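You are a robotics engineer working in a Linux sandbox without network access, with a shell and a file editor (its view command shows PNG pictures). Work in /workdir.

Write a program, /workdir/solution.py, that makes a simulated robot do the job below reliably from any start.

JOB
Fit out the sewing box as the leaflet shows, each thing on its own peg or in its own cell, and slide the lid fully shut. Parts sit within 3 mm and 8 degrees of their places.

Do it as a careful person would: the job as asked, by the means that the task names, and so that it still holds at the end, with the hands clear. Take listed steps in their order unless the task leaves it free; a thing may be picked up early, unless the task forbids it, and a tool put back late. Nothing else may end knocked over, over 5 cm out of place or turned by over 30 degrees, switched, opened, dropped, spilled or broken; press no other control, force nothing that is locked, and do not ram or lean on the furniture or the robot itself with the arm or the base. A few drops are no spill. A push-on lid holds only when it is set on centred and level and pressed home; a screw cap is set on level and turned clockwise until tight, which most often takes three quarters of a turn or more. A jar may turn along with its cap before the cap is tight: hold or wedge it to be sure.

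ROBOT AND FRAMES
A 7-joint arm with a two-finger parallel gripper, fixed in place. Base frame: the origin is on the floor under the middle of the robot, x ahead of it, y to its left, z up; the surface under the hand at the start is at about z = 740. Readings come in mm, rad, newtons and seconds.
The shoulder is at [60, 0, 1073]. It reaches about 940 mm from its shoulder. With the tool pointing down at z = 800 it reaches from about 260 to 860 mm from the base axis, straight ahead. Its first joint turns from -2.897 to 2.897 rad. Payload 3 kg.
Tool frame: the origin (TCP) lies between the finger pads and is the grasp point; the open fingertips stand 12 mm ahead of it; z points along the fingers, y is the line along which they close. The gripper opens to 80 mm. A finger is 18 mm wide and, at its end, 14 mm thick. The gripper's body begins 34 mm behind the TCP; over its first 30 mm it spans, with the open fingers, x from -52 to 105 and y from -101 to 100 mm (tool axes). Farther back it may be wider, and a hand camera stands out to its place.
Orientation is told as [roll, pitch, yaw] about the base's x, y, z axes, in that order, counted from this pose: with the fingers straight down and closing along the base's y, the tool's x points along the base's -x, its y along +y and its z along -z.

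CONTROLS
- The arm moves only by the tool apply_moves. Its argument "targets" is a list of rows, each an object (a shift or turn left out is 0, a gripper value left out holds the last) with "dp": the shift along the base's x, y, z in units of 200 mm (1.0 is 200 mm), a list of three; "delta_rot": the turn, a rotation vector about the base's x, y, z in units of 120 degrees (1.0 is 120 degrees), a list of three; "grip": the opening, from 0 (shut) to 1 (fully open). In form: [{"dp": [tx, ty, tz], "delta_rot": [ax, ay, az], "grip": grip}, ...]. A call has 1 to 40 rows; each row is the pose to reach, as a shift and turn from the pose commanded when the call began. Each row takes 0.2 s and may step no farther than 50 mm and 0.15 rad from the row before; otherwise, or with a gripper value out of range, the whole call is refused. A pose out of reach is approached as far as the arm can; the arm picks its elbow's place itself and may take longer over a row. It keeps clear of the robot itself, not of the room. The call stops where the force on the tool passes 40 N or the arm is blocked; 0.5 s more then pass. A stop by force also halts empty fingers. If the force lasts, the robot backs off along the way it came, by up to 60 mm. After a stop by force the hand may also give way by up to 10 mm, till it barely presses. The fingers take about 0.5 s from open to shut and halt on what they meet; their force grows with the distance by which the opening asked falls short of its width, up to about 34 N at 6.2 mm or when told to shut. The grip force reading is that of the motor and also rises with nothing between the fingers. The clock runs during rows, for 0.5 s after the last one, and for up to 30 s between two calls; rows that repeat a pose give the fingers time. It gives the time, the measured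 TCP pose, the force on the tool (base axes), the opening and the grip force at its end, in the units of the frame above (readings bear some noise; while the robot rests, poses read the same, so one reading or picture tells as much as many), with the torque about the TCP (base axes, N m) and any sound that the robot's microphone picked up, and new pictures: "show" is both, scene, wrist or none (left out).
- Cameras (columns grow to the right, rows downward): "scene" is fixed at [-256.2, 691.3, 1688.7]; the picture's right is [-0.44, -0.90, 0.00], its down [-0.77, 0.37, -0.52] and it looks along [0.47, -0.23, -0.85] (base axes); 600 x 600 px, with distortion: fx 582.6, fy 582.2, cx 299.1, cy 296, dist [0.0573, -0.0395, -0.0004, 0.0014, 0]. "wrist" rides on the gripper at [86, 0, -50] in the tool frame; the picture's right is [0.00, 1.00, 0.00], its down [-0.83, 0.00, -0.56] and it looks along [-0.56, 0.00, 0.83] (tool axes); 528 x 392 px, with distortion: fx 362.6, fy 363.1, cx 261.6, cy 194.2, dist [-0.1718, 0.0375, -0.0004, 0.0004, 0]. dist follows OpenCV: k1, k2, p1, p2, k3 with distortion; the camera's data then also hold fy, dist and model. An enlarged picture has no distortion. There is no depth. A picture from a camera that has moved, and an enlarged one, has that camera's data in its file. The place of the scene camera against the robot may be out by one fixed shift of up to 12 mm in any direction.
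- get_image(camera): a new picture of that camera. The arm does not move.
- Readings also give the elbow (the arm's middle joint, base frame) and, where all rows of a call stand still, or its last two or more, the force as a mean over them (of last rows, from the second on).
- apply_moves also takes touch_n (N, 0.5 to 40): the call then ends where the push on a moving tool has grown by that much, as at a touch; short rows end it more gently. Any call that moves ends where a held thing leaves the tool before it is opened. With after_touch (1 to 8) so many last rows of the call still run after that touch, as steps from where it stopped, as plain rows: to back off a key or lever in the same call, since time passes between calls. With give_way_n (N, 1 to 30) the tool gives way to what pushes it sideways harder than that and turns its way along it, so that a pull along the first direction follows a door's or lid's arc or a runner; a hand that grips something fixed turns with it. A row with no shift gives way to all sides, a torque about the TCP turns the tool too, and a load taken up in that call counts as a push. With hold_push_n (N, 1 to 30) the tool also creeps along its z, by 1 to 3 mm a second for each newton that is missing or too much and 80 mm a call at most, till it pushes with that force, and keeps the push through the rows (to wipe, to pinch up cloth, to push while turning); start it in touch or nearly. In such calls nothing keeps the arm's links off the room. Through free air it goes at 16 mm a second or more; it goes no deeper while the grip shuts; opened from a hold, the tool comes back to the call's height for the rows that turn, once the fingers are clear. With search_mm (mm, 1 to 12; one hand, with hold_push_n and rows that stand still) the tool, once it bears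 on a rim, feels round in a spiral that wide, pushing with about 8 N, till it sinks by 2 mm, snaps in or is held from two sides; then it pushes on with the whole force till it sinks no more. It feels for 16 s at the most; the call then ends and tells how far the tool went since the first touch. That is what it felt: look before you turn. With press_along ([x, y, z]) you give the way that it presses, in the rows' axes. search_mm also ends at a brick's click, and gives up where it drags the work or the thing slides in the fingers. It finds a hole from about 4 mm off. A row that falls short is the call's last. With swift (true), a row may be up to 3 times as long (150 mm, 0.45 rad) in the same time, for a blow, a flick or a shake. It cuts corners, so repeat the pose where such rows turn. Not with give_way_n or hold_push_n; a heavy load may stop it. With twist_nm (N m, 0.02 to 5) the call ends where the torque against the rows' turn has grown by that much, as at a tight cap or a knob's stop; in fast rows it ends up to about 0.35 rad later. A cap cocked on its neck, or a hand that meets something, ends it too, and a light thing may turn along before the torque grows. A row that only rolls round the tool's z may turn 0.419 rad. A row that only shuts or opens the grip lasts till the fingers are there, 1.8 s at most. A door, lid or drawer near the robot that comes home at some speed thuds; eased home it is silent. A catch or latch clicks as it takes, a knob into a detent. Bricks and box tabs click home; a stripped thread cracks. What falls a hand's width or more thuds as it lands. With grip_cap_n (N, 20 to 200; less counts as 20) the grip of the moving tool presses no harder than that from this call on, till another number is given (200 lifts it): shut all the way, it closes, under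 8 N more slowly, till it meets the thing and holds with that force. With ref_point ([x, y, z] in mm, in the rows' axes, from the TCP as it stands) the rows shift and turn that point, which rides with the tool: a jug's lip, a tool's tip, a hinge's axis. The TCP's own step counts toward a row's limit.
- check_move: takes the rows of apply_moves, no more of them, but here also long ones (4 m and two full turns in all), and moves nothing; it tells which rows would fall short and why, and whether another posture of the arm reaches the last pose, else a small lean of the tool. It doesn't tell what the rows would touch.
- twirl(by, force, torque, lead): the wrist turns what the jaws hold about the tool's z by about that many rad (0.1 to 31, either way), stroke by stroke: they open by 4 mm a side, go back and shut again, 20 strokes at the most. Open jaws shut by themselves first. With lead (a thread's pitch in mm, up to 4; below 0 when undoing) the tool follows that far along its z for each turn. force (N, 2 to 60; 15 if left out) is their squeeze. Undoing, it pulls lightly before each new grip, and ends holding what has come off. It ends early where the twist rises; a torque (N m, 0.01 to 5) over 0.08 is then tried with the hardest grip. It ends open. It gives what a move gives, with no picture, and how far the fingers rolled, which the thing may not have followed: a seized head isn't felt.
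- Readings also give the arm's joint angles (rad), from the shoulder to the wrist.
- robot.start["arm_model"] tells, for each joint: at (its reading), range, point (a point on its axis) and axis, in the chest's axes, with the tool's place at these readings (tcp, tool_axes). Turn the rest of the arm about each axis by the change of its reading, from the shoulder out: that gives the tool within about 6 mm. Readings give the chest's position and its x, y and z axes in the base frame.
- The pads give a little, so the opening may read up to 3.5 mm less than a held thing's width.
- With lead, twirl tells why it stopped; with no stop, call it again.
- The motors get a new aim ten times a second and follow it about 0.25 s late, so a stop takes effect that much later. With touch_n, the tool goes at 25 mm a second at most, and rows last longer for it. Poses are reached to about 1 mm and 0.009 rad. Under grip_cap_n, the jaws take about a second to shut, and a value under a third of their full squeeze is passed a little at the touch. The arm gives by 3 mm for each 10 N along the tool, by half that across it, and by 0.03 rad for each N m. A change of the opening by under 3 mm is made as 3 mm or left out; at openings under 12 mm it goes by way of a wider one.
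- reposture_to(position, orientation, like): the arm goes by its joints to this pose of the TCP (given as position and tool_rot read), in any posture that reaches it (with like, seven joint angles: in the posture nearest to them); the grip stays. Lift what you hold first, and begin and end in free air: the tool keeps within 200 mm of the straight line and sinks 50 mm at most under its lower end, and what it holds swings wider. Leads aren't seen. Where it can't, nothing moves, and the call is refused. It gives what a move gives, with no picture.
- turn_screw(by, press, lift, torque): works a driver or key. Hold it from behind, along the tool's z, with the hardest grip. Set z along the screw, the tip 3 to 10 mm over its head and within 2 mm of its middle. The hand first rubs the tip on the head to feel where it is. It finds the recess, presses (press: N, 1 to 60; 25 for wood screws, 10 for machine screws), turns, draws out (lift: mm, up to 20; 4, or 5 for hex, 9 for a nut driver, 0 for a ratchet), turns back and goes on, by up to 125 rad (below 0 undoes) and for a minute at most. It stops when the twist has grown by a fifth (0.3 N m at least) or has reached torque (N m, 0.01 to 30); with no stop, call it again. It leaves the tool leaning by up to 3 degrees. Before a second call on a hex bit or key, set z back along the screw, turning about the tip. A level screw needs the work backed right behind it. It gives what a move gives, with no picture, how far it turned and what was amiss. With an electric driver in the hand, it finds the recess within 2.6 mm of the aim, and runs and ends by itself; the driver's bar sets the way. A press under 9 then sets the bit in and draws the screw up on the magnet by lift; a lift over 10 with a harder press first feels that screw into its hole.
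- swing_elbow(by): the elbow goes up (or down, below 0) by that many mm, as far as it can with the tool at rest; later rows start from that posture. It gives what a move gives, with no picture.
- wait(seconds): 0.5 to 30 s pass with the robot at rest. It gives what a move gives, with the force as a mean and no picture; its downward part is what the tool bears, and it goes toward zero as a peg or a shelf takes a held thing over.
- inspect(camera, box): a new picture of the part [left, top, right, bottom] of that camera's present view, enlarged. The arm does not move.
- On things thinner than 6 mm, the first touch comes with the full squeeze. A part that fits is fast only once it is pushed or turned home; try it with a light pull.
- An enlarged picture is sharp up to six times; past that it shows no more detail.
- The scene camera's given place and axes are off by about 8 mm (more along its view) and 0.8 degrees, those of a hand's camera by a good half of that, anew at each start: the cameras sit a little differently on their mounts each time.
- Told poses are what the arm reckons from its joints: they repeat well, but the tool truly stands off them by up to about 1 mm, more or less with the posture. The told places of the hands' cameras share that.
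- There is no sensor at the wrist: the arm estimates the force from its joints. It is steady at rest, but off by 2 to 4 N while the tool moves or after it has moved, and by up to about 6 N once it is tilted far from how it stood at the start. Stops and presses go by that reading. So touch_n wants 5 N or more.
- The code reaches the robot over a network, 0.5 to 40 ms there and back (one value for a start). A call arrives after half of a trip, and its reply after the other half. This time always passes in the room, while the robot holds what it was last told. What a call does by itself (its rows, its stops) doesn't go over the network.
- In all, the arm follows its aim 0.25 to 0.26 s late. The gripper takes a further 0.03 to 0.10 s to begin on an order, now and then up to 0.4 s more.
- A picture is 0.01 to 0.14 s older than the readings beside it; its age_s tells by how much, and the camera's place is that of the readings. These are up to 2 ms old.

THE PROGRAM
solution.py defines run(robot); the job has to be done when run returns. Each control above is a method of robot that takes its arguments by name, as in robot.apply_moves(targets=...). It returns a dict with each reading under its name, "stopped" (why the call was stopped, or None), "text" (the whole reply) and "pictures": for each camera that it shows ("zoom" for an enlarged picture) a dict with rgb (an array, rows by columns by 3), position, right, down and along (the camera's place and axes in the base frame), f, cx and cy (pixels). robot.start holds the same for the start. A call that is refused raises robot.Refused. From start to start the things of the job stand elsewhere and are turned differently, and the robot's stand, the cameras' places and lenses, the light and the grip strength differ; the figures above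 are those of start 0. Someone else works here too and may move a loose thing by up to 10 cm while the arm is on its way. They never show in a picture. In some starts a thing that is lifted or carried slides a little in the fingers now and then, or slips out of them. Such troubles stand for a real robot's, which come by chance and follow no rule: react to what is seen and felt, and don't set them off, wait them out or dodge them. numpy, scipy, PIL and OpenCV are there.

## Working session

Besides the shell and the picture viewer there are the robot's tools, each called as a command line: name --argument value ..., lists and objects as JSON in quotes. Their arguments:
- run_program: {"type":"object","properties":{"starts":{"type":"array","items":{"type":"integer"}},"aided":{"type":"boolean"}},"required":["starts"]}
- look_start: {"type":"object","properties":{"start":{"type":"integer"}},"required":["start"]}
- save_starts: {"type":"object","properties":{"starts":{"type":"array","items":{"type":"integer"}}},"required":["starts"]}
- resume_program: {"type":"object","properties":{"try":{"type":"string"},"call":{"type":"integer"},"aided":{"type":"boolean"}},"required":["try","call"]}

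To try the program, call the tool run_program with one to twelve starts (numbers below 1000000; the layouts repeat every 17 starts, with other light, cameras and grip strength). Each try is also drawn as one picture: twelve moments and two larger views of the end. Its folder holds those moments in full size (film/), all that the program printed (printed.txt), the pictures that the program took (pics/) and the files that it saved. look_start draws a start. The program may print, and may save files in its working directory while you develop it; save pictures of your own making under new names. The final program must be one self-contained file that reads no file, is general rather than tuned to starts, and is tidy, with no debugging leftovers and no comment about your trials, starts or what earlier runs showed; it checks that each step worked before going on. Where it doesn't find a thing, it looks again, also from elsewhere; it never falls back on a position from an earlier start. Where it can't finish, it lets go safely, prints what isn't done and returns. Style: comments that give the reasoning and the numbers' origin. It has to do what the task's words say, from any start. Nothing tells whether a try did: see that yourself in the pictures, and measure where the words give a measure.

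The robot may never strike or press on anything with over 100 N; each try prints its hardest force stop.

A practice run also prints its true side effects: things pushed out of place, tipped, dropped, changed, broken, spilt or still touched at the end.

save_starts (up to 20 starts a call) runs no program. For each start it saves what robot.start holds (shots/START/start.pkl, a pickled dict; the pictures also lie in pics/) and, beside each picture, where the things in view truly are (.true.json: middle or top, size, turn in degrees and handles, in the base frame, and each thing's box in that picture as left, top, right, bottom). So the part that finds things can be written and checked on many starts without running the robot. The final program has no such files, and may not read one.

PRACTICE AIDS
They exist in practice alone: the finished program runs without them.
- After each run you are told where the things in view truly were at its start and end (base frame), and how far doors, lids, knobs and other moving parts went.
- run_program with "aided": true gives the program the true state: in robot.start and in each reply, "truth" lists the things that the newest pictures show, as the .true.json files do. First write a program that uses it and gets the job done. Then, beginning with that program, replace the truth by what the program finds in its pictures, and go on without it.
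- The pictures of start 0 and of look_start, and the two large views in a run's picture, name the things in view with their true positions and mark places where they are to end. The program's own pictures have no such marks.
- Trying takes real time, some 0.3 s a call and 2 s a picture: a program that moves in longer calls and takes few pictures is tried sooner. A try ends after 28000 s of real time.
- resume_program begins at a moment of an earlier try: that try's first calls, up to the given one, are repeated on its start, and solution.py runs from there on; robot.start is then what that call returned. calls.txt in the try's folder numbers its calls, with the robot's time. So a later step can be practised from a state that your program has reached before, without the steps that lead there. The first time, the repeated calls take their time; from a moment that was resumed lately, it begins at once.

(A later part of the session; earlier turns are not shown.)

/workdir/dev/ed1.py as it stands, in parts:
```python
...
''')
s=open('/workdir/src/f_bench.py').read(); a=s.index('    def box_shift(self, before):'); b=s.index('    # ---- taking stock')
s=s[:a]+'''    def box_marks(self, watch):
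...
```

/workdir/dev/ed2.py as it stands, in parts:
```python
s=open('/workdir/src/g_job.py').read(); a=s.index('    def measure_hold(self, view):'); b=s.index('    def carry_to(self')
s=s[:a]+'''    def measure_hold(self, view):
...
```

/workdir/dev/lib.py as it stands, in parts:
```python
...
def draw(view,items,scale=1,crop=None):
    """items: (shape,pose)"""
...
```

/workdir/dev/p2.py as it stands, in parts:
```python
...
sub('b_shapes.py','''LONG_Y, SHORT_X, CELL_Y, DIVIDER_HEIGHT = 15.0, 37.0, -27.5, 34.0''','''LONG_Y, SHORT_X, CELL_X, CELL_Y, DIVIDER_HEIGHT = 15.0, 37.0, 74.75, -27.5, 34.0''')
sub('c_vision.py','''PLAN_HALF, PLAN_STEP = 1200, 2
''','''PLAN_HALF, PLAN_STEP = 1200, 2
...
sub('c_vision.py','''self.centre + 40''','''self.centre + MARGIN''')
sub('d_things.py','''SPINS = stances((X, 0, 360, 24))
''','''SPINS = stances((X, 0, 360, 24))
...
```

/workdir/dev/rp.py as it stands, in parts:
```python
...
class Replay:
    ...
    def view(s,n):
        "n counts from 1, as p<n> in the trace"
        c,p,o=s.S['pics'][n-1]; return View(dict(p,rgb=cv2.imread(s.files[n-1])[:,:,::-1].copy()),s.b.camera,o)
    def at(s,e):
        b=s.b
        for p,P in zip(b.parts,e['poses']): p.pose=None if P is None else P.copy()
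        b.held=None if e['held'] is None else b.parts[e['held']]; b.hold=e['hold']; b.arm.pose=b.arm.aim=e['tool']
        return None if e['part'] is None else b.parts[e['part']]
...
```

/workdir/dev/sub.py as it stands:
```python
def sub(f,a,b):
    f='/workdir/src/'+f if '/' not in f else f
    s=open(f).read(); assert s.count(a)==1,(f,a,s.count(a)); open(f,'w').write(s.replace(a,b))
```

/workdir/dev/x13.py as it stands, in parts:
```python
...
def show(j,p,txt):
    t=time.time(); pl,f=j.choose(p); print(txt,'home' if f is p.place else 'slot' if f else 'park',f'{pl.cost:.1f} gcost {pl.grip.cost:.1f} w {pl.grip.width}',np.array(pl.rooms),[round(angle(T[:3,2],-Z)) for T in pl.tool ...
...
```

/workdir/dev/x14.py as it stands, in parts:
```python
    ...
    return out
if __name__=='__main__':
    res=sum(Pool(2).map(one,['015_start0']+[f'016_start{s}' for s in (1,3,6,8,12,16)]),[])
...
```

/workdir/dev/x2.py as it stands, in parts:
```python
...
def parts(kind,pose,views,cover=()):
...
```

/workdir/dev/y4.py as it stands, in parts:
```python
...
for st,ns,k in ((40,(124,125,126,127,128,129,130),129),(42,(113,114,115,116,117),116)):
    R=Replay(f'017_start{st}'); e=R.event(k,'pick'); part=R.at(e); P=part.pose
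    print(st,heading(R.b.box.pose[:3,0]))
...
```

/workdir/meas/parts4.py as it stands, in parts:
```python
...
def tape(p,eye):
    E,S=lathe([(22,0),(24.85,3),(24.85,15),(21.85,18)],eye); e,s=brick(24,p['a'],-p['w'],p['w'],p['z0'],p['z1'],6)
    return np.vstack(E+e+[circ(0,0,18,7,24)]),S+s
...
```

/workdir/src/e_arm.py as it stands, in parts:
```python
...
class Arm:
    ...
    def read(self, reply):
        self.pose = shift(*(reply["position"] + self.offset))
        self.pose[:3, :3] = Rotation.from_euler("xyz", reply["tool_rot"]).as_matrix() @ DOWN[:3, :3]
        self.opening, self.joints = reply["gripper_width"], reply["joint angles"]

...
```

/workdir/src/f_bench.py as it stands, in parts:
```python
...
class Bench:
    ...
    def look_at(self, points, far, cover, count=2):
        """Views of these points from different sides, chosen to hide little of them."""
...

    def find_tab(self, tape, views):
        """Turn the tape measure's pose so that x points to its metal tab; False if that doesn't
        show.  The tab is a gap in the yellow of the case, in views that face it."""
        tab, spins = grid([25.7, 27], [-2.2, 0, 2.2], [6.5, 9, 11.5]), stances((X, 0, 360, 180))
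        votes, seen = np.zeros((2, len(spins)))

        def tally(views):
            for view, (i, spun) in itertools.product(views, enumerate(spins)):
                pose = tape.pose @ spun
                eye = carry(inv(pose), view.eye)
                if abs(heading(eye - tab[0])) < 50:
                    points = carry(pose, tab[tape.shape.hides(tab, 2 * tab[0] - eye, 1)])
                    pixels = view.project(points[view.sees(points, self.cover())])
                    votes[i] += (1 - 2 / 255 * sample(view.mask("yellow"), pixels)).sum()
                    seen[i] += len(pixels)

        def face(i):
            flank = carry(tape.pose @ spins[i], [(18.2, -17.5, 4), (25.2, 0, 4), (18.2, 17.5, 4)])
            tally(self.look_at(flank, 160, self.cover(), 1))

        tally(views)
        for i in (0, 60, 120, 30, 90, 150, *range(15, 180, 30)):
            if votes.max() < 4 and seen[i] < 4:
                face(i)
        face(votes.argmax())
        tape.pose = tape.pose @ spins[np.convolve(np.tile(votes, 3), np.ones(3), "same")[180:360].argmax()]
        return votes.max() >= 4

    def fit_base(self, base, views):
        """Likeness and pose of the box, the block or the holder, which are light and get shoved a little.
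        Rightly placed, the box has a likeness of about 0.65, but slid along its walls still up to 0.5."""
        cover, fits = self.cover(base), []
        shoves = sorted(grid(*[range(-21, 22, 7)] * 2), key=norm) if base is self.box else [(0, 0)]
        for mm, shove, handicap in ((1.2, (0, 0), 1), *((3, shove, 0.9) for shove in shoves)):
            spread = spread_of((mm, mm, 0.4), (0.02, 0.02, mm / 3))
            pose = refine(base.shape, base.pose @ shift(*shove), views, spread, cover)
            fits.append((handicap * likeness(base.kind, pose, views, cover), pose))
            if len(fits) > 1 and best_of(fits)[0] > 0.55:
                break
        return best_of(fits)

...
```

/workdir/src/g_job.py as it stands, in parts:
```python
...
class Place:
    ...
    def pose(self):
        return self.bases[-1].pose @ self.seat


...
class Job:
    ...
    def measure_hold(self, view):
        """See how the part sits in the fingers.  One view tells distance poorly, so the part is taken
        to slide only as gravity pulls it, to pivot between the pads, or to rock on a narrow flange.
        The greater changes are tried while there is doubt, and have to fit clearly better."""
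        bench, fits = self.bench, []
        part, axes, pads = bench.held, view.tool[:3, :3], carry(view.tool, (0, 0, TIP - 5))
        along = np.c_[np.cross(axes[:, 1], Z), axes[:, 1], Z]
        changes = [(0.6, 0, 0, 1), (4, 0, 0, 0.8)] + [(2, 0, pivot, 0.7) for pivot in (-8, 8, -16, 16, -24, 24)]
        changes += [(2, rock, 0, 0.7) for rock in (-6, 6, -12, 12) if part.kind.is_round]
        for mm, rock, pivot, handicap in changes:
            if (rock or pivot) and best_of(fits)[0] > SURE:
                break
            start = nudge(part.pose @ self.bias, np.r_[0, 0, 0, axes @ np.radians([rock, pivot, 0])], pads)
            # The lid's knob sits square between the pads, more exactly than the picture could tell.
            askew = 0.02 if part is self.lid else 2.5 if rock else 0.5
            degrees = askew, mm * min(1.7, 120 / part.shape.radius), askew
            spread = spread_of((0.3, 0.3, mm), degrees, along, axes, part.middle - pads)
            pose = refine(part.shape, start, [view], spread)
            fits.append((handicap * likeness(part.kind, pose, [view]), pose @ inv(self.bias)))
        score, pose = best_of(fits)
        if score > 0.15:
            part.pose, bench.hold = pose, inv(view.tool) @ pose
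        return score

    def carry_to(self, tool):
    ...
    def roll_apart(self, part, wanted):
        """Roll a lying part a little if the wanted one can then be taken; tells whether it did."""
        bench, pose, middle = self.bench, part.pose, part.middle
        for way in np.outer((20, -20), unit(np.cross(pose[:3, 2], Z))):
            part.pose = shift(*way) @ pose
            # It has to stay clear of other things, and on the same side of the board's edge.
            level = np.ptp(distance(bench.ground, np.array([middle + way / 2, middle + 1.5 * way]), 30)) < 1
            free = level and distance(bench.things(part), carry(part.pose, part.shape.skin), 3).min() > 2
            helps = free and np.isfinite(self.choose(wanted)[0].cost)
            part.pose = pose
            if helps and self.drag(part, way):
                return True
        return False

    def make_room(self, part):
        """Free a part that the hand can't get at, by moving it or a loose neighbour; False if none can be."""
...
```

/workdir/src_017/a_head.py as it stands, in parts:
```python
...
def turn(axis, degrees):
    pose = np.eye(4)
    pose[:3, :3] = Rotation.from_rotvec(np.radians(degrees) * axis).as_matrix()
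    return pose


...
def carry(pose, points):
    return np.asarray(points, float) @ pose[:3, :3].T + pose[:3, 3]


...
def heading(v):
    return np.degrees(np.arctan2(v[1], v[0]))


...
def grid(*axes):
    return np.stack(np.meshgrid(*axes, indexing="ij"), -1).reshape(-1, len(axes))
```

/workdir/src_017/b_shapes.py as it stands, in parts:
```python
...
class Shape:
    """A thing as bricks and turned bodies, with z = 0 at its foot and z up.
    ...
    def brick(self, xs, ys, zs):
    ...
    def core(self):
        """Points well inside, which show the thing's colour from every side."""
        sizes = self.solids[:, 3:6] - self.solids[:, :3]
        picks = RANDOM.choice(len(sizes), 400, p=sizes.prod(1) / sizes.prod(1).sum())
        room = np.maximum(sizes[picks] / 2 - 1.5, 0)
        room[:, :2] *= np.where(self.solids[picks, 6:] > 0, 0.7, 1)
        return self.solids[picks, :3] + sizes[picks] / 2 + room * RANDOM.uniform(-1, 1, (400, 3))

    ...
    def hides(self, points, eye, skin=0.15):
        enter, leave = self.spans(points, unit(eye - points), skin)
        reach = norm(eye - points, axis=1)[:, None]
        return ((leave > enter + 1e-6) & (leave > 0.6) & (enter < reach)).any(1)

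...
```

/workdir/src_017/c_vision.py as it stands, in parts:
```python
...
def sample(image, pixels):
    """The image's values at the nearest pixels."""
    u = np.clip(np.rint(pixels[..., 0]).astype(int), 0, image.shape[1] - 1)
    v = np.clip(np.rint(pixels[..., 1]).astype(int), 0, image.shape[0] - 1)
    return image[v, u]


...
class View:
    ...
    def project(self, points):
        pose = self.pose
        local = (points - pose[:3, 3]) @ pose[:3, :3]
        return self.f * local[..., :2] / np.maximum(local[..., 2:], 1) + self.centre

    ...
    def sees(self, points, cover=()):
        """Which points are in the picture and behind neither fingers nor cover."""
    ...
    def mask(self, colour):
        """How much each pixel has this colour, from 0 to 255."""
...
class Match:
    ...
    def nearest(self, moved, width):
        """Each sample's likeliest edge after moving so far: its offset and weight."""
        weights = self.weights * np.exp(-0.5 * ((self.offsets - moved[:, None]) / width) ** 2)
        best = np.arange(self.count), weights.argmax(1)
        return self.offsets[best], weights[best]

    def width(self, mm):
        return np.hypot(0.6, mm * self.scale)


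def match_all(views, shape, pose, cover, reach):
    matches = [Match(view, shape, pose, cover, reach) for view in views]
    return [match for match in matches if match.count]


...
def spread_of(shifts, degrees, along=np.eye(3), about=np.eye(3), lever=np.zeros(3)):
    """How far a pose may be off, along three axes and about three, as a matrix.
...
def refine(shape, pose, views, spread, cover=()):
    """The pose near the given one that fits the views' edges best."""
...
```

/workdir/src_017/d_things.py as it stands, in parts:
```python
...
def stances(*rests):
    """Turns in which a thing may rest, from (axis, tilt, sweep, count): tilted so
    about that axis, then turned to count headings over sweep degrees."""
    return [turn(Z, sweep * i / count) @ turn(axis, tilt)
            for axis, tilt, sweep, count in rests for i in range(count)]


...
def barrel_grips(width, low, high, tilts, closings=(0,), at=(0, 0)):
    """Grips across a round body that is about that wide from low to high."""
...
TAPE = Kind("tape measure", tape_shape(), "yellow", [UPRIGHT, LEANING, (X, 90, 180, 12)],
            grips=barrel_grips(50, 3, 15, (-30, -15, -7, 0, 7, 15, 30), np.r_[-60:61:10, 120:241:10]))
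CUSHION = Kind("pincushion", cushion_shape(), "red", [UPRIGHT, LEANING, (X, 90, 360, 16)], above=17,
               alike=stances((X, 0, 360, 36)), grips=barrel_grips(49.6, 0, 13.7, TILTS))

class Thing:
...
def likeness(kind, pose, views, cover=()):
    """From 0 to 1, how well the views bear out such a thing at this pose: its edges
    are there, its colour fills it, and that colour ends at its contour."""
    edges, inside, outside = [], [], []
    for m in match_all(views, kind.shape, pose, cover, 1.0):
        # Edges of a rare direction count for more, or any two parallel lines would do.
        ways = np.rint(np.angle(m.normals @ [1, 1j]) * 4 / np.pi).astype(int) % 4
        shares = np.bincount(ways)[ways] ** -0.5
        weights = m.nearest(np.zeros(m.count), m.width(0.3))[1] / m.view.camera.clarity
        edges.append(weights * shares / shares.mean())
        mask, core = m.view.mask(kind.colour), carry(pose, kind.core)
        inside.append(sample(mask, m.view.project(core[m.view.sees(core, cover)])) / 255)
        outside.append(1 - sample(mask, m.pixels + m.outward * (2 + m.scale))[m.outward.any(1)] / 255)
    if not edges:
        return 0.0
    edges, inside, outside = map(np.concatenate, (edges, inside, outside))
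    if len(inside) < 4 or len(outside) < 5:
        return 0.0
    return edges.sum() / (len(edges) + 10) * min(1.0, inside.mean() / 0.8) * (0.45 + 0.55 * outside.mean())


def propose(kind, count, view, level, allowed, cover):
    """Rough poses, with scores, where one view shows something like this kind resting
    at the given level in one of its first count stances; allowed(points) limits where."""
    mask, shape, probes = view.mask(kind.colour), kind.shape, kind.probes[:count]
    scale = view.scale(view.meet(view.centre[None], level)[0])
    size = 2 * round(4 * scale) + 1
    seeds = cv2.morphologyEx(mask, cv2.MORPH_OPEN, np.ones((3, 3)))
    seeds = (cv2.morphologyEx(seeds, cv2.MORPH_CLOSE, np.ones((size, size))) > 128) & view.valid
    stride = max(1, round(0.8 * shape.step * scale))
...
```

View /workdir/v/a.png

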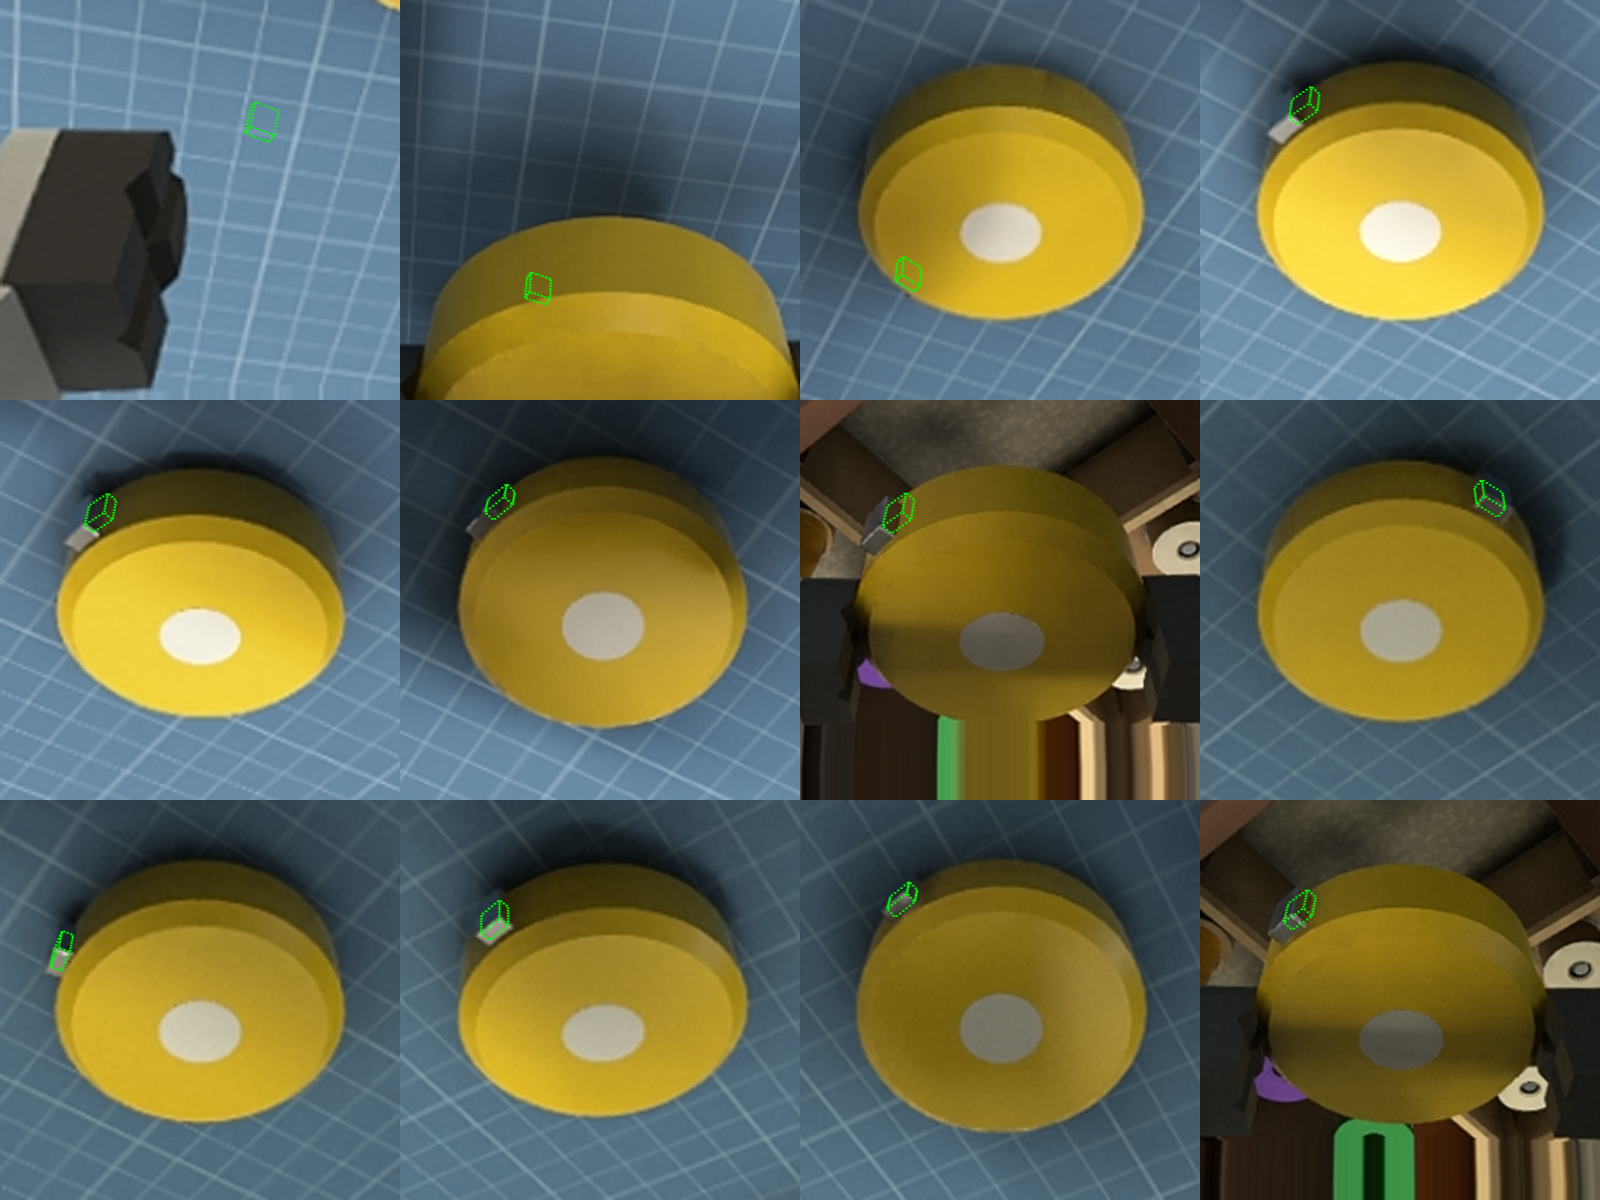

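```bash
cd /workdir/dev && cat > y5.py <<'E'
from rp import *
data=[]
for st in (34,35,36,39,40,41,42,44,45):
    R=Replay(f'017_start{st}'); ti=R.b.parts.index(R.job.steps[13])
    for k,e in enumerate(R.ev):
        if e['part']!=ti or e['name'] not in ('pick','hold'): continue
        part=R.at(e); t=[t for t in e['truth'] if 'tape' in t['name']]
        if not t or t[0]['tilt']>3: continue
        P=part.pose@turn(Z,t[0]['yaw']-heading(part.pose[:3,0]))
        loc=[x for x in R.ev[:k] if x['name']=='locate' and x['part']==ti][-1]['pic']
        for n in (range(loc-1,e['pic']+1) if e['name']=='pick' else [e['pic']]):
            v=R.view(n); Q=refine(TAPE.shape,P,[v],spread_of(.7,(.3,.3,.01)))
            off=heading(carry(inv(Q),v.eye)-(25,0,0))
            if abs(off)<85: data.append((st,n,e['name'],v,Q,off))
def edges(shape,pose,v):
    ms=match_all([v],shape,pose,[Thing(TAPE.shape,pose)],1.0)
    return sum(m.nearest(np.zeros(m.count),m.width(0.15))[1].sum() for m in ms),sum(m.count for m in ms)
def mk(p): return Shape(.6).brick((p[0],p[1]),(-p[2],p[2]),(p[3],p[4]))
def total(p):
    s=mk(p); r=np.array([max((edges(s,Q@turn(Z,d),v) for d in (-.7,0,.7))) for _,_,_,v,Q,_ in data]); return r[:,0].sum()/r[:,1].sum()
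if __name__=='__main__':
  p=np.array([25,27.5,2.8,5,13.]); best=total(p); print(len(data),best)
  for step in (1,.5,.25):
    for it in range(2):
        for i in range(5):
            for s in (-step,step):
                q=p.copy(); q[i]+=s; t=total(q)
                if t>best: best,p=t,q; break
    print(p,best)
  s=mk(p); ims=[draw(v,[(s,Q)],crop=(carry(Q,(26,0,9)),14,260)) for _,_,_,v,Q,_ in data[:24]]
  cv2.imwrite('/workdir/v/a.png',np.vstack([np.hstack(ims[i:i+6]) for i in (0,6,12)]))
E
OMP_NUM_THREADS=1 timeout 550 python3 y5.py
```

```text
39 0.33994599862864566
[25.  27.5  2.8  5.  13. ] 0.33994599862864566
[25.  28.   2.8  5.5 13. ] 0.3788813220729391
[24.75 28.    2.8   5.25 12.75] 0.4037047828140348
```

View /workdir/v/a.png

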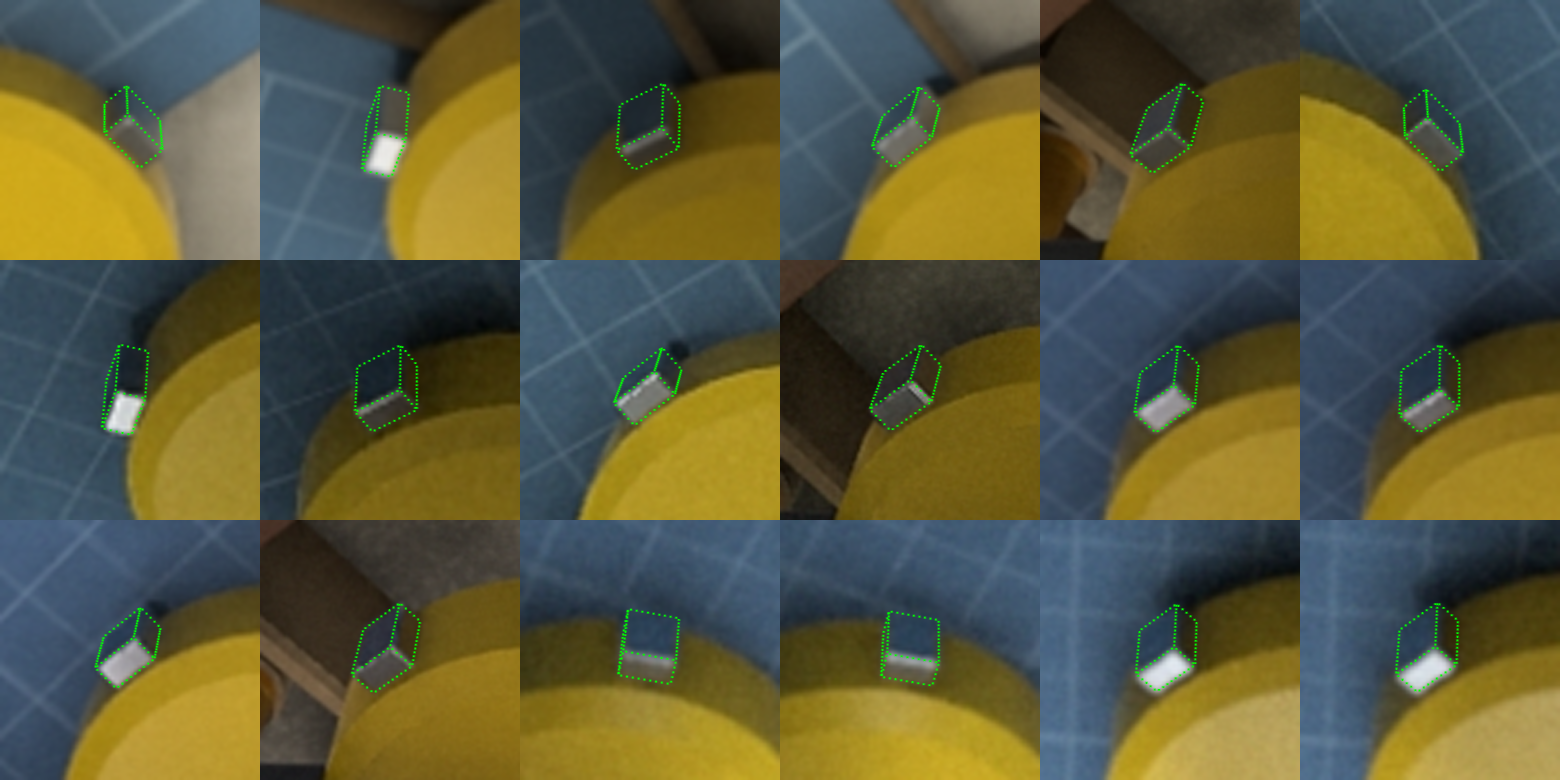

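```bash
cd /workdir/dev && cat > y6.py <<'E'
from y5 import *
TAB=Shape(.6).brick((24.8,28),(-2.8,2.8),(5.2,12.8)); core=TAB.core[:60]
def sc(pose,v):
    cover=[Thing(TAPE.shape,pose)]
    ms=match_all([v],TAB,pose,cover,1.0)
    e=sum(m.nearest(np.zeros(m.count),m.width(0.3))[1].sum() for m in ms); n=sum(m.count for m in ms)
    pts=carry(pose,core); pts=pts[v.sees(pts,cover)]
    y=sample(v.mask('yellow'),v.project(pts))/255
    return e/(n+20), (1-y).sum()/(len(y)+5)
for st,n,name,v,Q,off in data:
    ds=np.arange(-180,180,1.5); r=np.array([sc(Q@turn(Z,d),v) for d in ds]); s=r[:,0]*r[:,1]
    i=s.argmax(); near=abs(ds)<16
    print(st,n,name,f'off {off:.0f}: best {ds[i]:.1f} {s[i]:.2f} near {ds[near][s[near].argmax()]:.1f} {s[near].max():.2f} rival {s[abs(ds)>8].max():.2f} @{ds[abs(ds)>8][s[abs(ds)>8].argmax()]:.0f}; edges only {ds[r[:,0].argmax()]:.0f}')
E
OMP_NUM_THREADS=1 timeout 550 python3 y6.py
```

```text
34 96 pick off 50: best 0.0 0.24 near 0.0 0.24 rival 0.21 @-46; edges only 0
34 97 pick off -78: best -1.5 0.30 near -1.5 0.30 rival 0.20 @-147; edges only -2
34 98 pick off -35: best -1.5 0.24 near -1.5 0.24 rival 0.18 @54; edges only -2
34 99 pick off -58: best -1.5 0.30 near -1.5 0.30 rival 0.23 @-116; edges only -2
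34 100 hold off -58: best 0.0 0.42 near 0.0 0.42 rival 0.16 @12; edges only 0
35 116 pick off 52: best 0.0 0.22 near 0.0 0.22 rival 0.19 @-40; edges only 0
35 118 pick off -78: best 0.0 0.29 near 0.0 0.29 rival 0.18 @-150; edges only 0
35 119 pick off -34: best 0.0 0.25 near 0.0 0.25 rival 0.20 @-112; edges only 0
35 120 pick off -57: best 0.0 0.27 near 0.0 0.27 rival 0.19 @-116; edges only 0
35 121 hold off -56: best 0.0 0.40 near 0.0 0.40 rival 0.19 @32; edges only 0
36 107 pick off -48: best -1.5 0.27 near -1.5 0.27 rival 0.19 @-122; edges only -2
36 109 pick off -41: best -1.5 0.27 near -1.5 0.27 rival 0.19 @-116; edges only -2
36 110 pick off -54: best 0.0 0.26 near 0.0 0.26 rival 0.19 @-118; edges only 0
36 111 hold off -53: best -1.5 0.41 near -1.5 0.41 rival 0.19 @-108; edges only -2
39 106 pick off 6: best 0.0 0.31 near 0.0 0.31 rival 0.12 @-84; edges only 0
39 107 pick off 11: best 0.0 0.32 near 0.0 0.32 rival 0.16 @87; edges only 0
39 112 pick off -45: best 0.0 0.28 near 0.0 0.28 rival 0.13 @52; edges only 0
39 113 pick off -45: best 0.0 0.27 near 0.0 0.27 rival 0.14 @34; edges only 0
39 114 pick off -55: best 0.0 0.24 near 0.0 0.24 rival 0.18 @-114; edges only 0
39 115 hold off -56: best 0.0 0.40 near 0.0 0.40 rival 0.22 @-108; edges only -2
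40 127 pick off -57: best -1.5 0.33 near -1.5 0.33 rival 0.15 @-116; edges only -2
40 128 pick off -62: best -1.5 0.34 near -1.5 0.34 rival 0.14 @-123; edges only -2
40 129 pick off -64: best 0.0 0.26 near 0.0 0.26 rival 0.20 @28; edges only 0
40 130 hold off -64: best 0.0 0.47 near 0.0 0.47 rival 0.28 @-117; edges only 0
41 116 hold off 6: best 0.0 0.36 near 0.0 0.36 rival 0.20 @81; edges only 0
41 117 pick off 6: best 0.0 0.34 near 0.0 0.34 rival 0.17 @88; edges only 0
41 119 pick off 47: best 0.0 0.33 near 0.0 0.33 rival 0.16 @-40; edges only 0
41 120 pick off -60: best 0.0 0.26 near 0.0 0.26 rival 0.20 @33; edges only 0
41 121 hold off -61: best 0.0 0.45 near 0.0 0.45 rival 0.21 @12; edges only 0
42 113 pick off 46: best 0.0 0.23 near 0.0 0.23 rival 0.20 @-46; edges only 0
42 114 pick off -79: best 0.0 0.28 near 0.0 0.28 rival 0.21 @12; edges only 0
42 115 pick off -46: best -1.5 0.28 near -1.5 0.28 rival 0.13 @33; edges only -2
42 116 pick off -54: best 0.0 0.20 near 0.0 0.20 rival 0.19 @36; edges only 0
42 117 hold off -59: best -1.5 0.45 near -1.5 0.45 rival 0.18 @-112; edges only -2
44 108 pick off -7: best 0.0 0.46 near 0.0 0.46 rival 0.15 @-94; edges only 0
44 109 pick off -4: best 0.0 0.48 near 0.0 0.48 rival 0.13 @-75; edges only 0
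44 110 pick off -51: best 0.0 0.24 near 0.0 0.24 rival 0.21 @40; edges only 0
44 111 hold off -51: best 0.0 0.45 near 0.0 0.45 rival 0.27 @-104; edges only 0
45 121 hold off -56: best -1.5 0.40 near -1.5 0.40 rival 0.27 @-106; edges only -2
```

```bash
cd /workdir/dev && cat > ed3.py <<'E'
from sub import sub
sub('d_things.py','''            grips=barrel_grips(50, 3, 15, (-30, -15, -7, 0, 7, 15, 30), np.r_[-60:61:10, 120:241:10]))
''','''            grips=barrel_grips(50, 3, 15, (-30, -15, -7, 0, 7, 15, 30), np.r_[-60:61:10, 120:241:10]))
TAB = Shape(0.6).brick((24.8, 28), (-2.8, 2.8), (5.2, 12.8))
''')
sub('d_things.py','''def propose(kind''','''def align_tab(tape, views):
    """Turn the tape measure's pose by up to 20 degrees, to where the views that face its tab show that best."""
    def fit(pose):
        matches = match_all(facing, TAB, pose, [tape], 1.0)
        return sum(m.support().sum() for m in matches) / (20 + sum(m.count for m in matches))

    facing = [view for view in views if abs(heading(carry(inv(tape.pose), view.eye) - TAB.middle)) < 80]
    tape.pose = max((tape.pose @ turn(Z, degrees) for degrees in sorted(range(-20, 21), key=abs)), key=fit)


def propose(kind''')
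sub('d_things.py','m.nearest(np.zeros(m.count), m.width(0.3))[1] / m.view.camera.clarity','m.support() / m.view.camera.clarity')
sub('c_vision.py','''    def width(self, mm):''','''    def support(self):
        """For each sample, from 0 to 1, how clear an edge lies right on it."""
        return self.nearest(np.zeros(self.count), self.width(0.3))[1]

    def width(self, mm):''')
s=open('/workdir/src/f_bench.py').read(); a=s.index('    def find_tab(self'); b=s.index('    def fit_base(self')
s=s[:a]+'''    def find_tab(self, tape, views):
        """Turn the tape measure's pose so that x points to its metal tab; False if that doesn't
        show.  The tab is a gap in the yellow of the case, in views that face it."""
        tab, spins = grid([25.7, 27], [-2.2, 0, 2.2], [6.5, 9, 11.5]), stances((X, 0, 360, 180))
        votes, seen = np.zeros((2, len(spins)))

        def tally(views):
            for view, (i, spun) in itertools.product(views, enumerate(spins)):
                pose = tape.pose @ spun
                eye = carry(inv(pose), view.eye)
                if abs(heading(eye - tab[0])) < 50:
                    points = carry(pose, tab[tape.shape.hides(tab, 2 * tab[0] - eye, 1)])
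                    pixels = view.project(points[view.sees(points, self.cover())])
                    votes[i] += (1 - 2 / 255 * sample(view.mask("yellow"), pixels)).sum()
                    seen[i] += len(pixels)
            return views

        def face(i):
            flank = carry(tape.pose @ spins[i], [(18.2, -17.5, 4), (25.2, 0, 4), (18.2, 17.5, 4)])
            return tally(self.look_at(flank, 160, self.cover(), 1))

        views = list(tally(views))
        for i in (0, 60, 120, 30, 90, 150, *range(15, 180, 30)):
            if votes.max() < 4 and seen[i] < 4:
                views += face(i)
        views += face(votes.argmax())
        tape.pose = tape.pose @ spins[votes.argmax()]
        align_tab(tape, views)
        return votes.max() >= 4

'''+s[b:]
open('/workdir/src/f_bench.py','w').write(s)
sub('g_job.py','''            part.pose, bench.hold = pose, inv(view.tool) @ pose
        return score
''','''            part.pose = pose
            if part.kind is TAPE:       # closing, the pads may have rolled it
                align_tab(part, [view])
            bench.hold = inv(view.tool) @ part.pose
        return score
''')
E
python3 ed3.py; cd ..; python3 build.py dev; grep -n "tab" src/d_things.py | head
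```

```text
2389 lines
145:# The pads keep 30 degrees away from the tape's tab, which is at its x.
211:def align_tab(tape, views):
212:    """Turn the tape measure's pose by up to 20 degrees, to where the views that face its tab show that best."""
```

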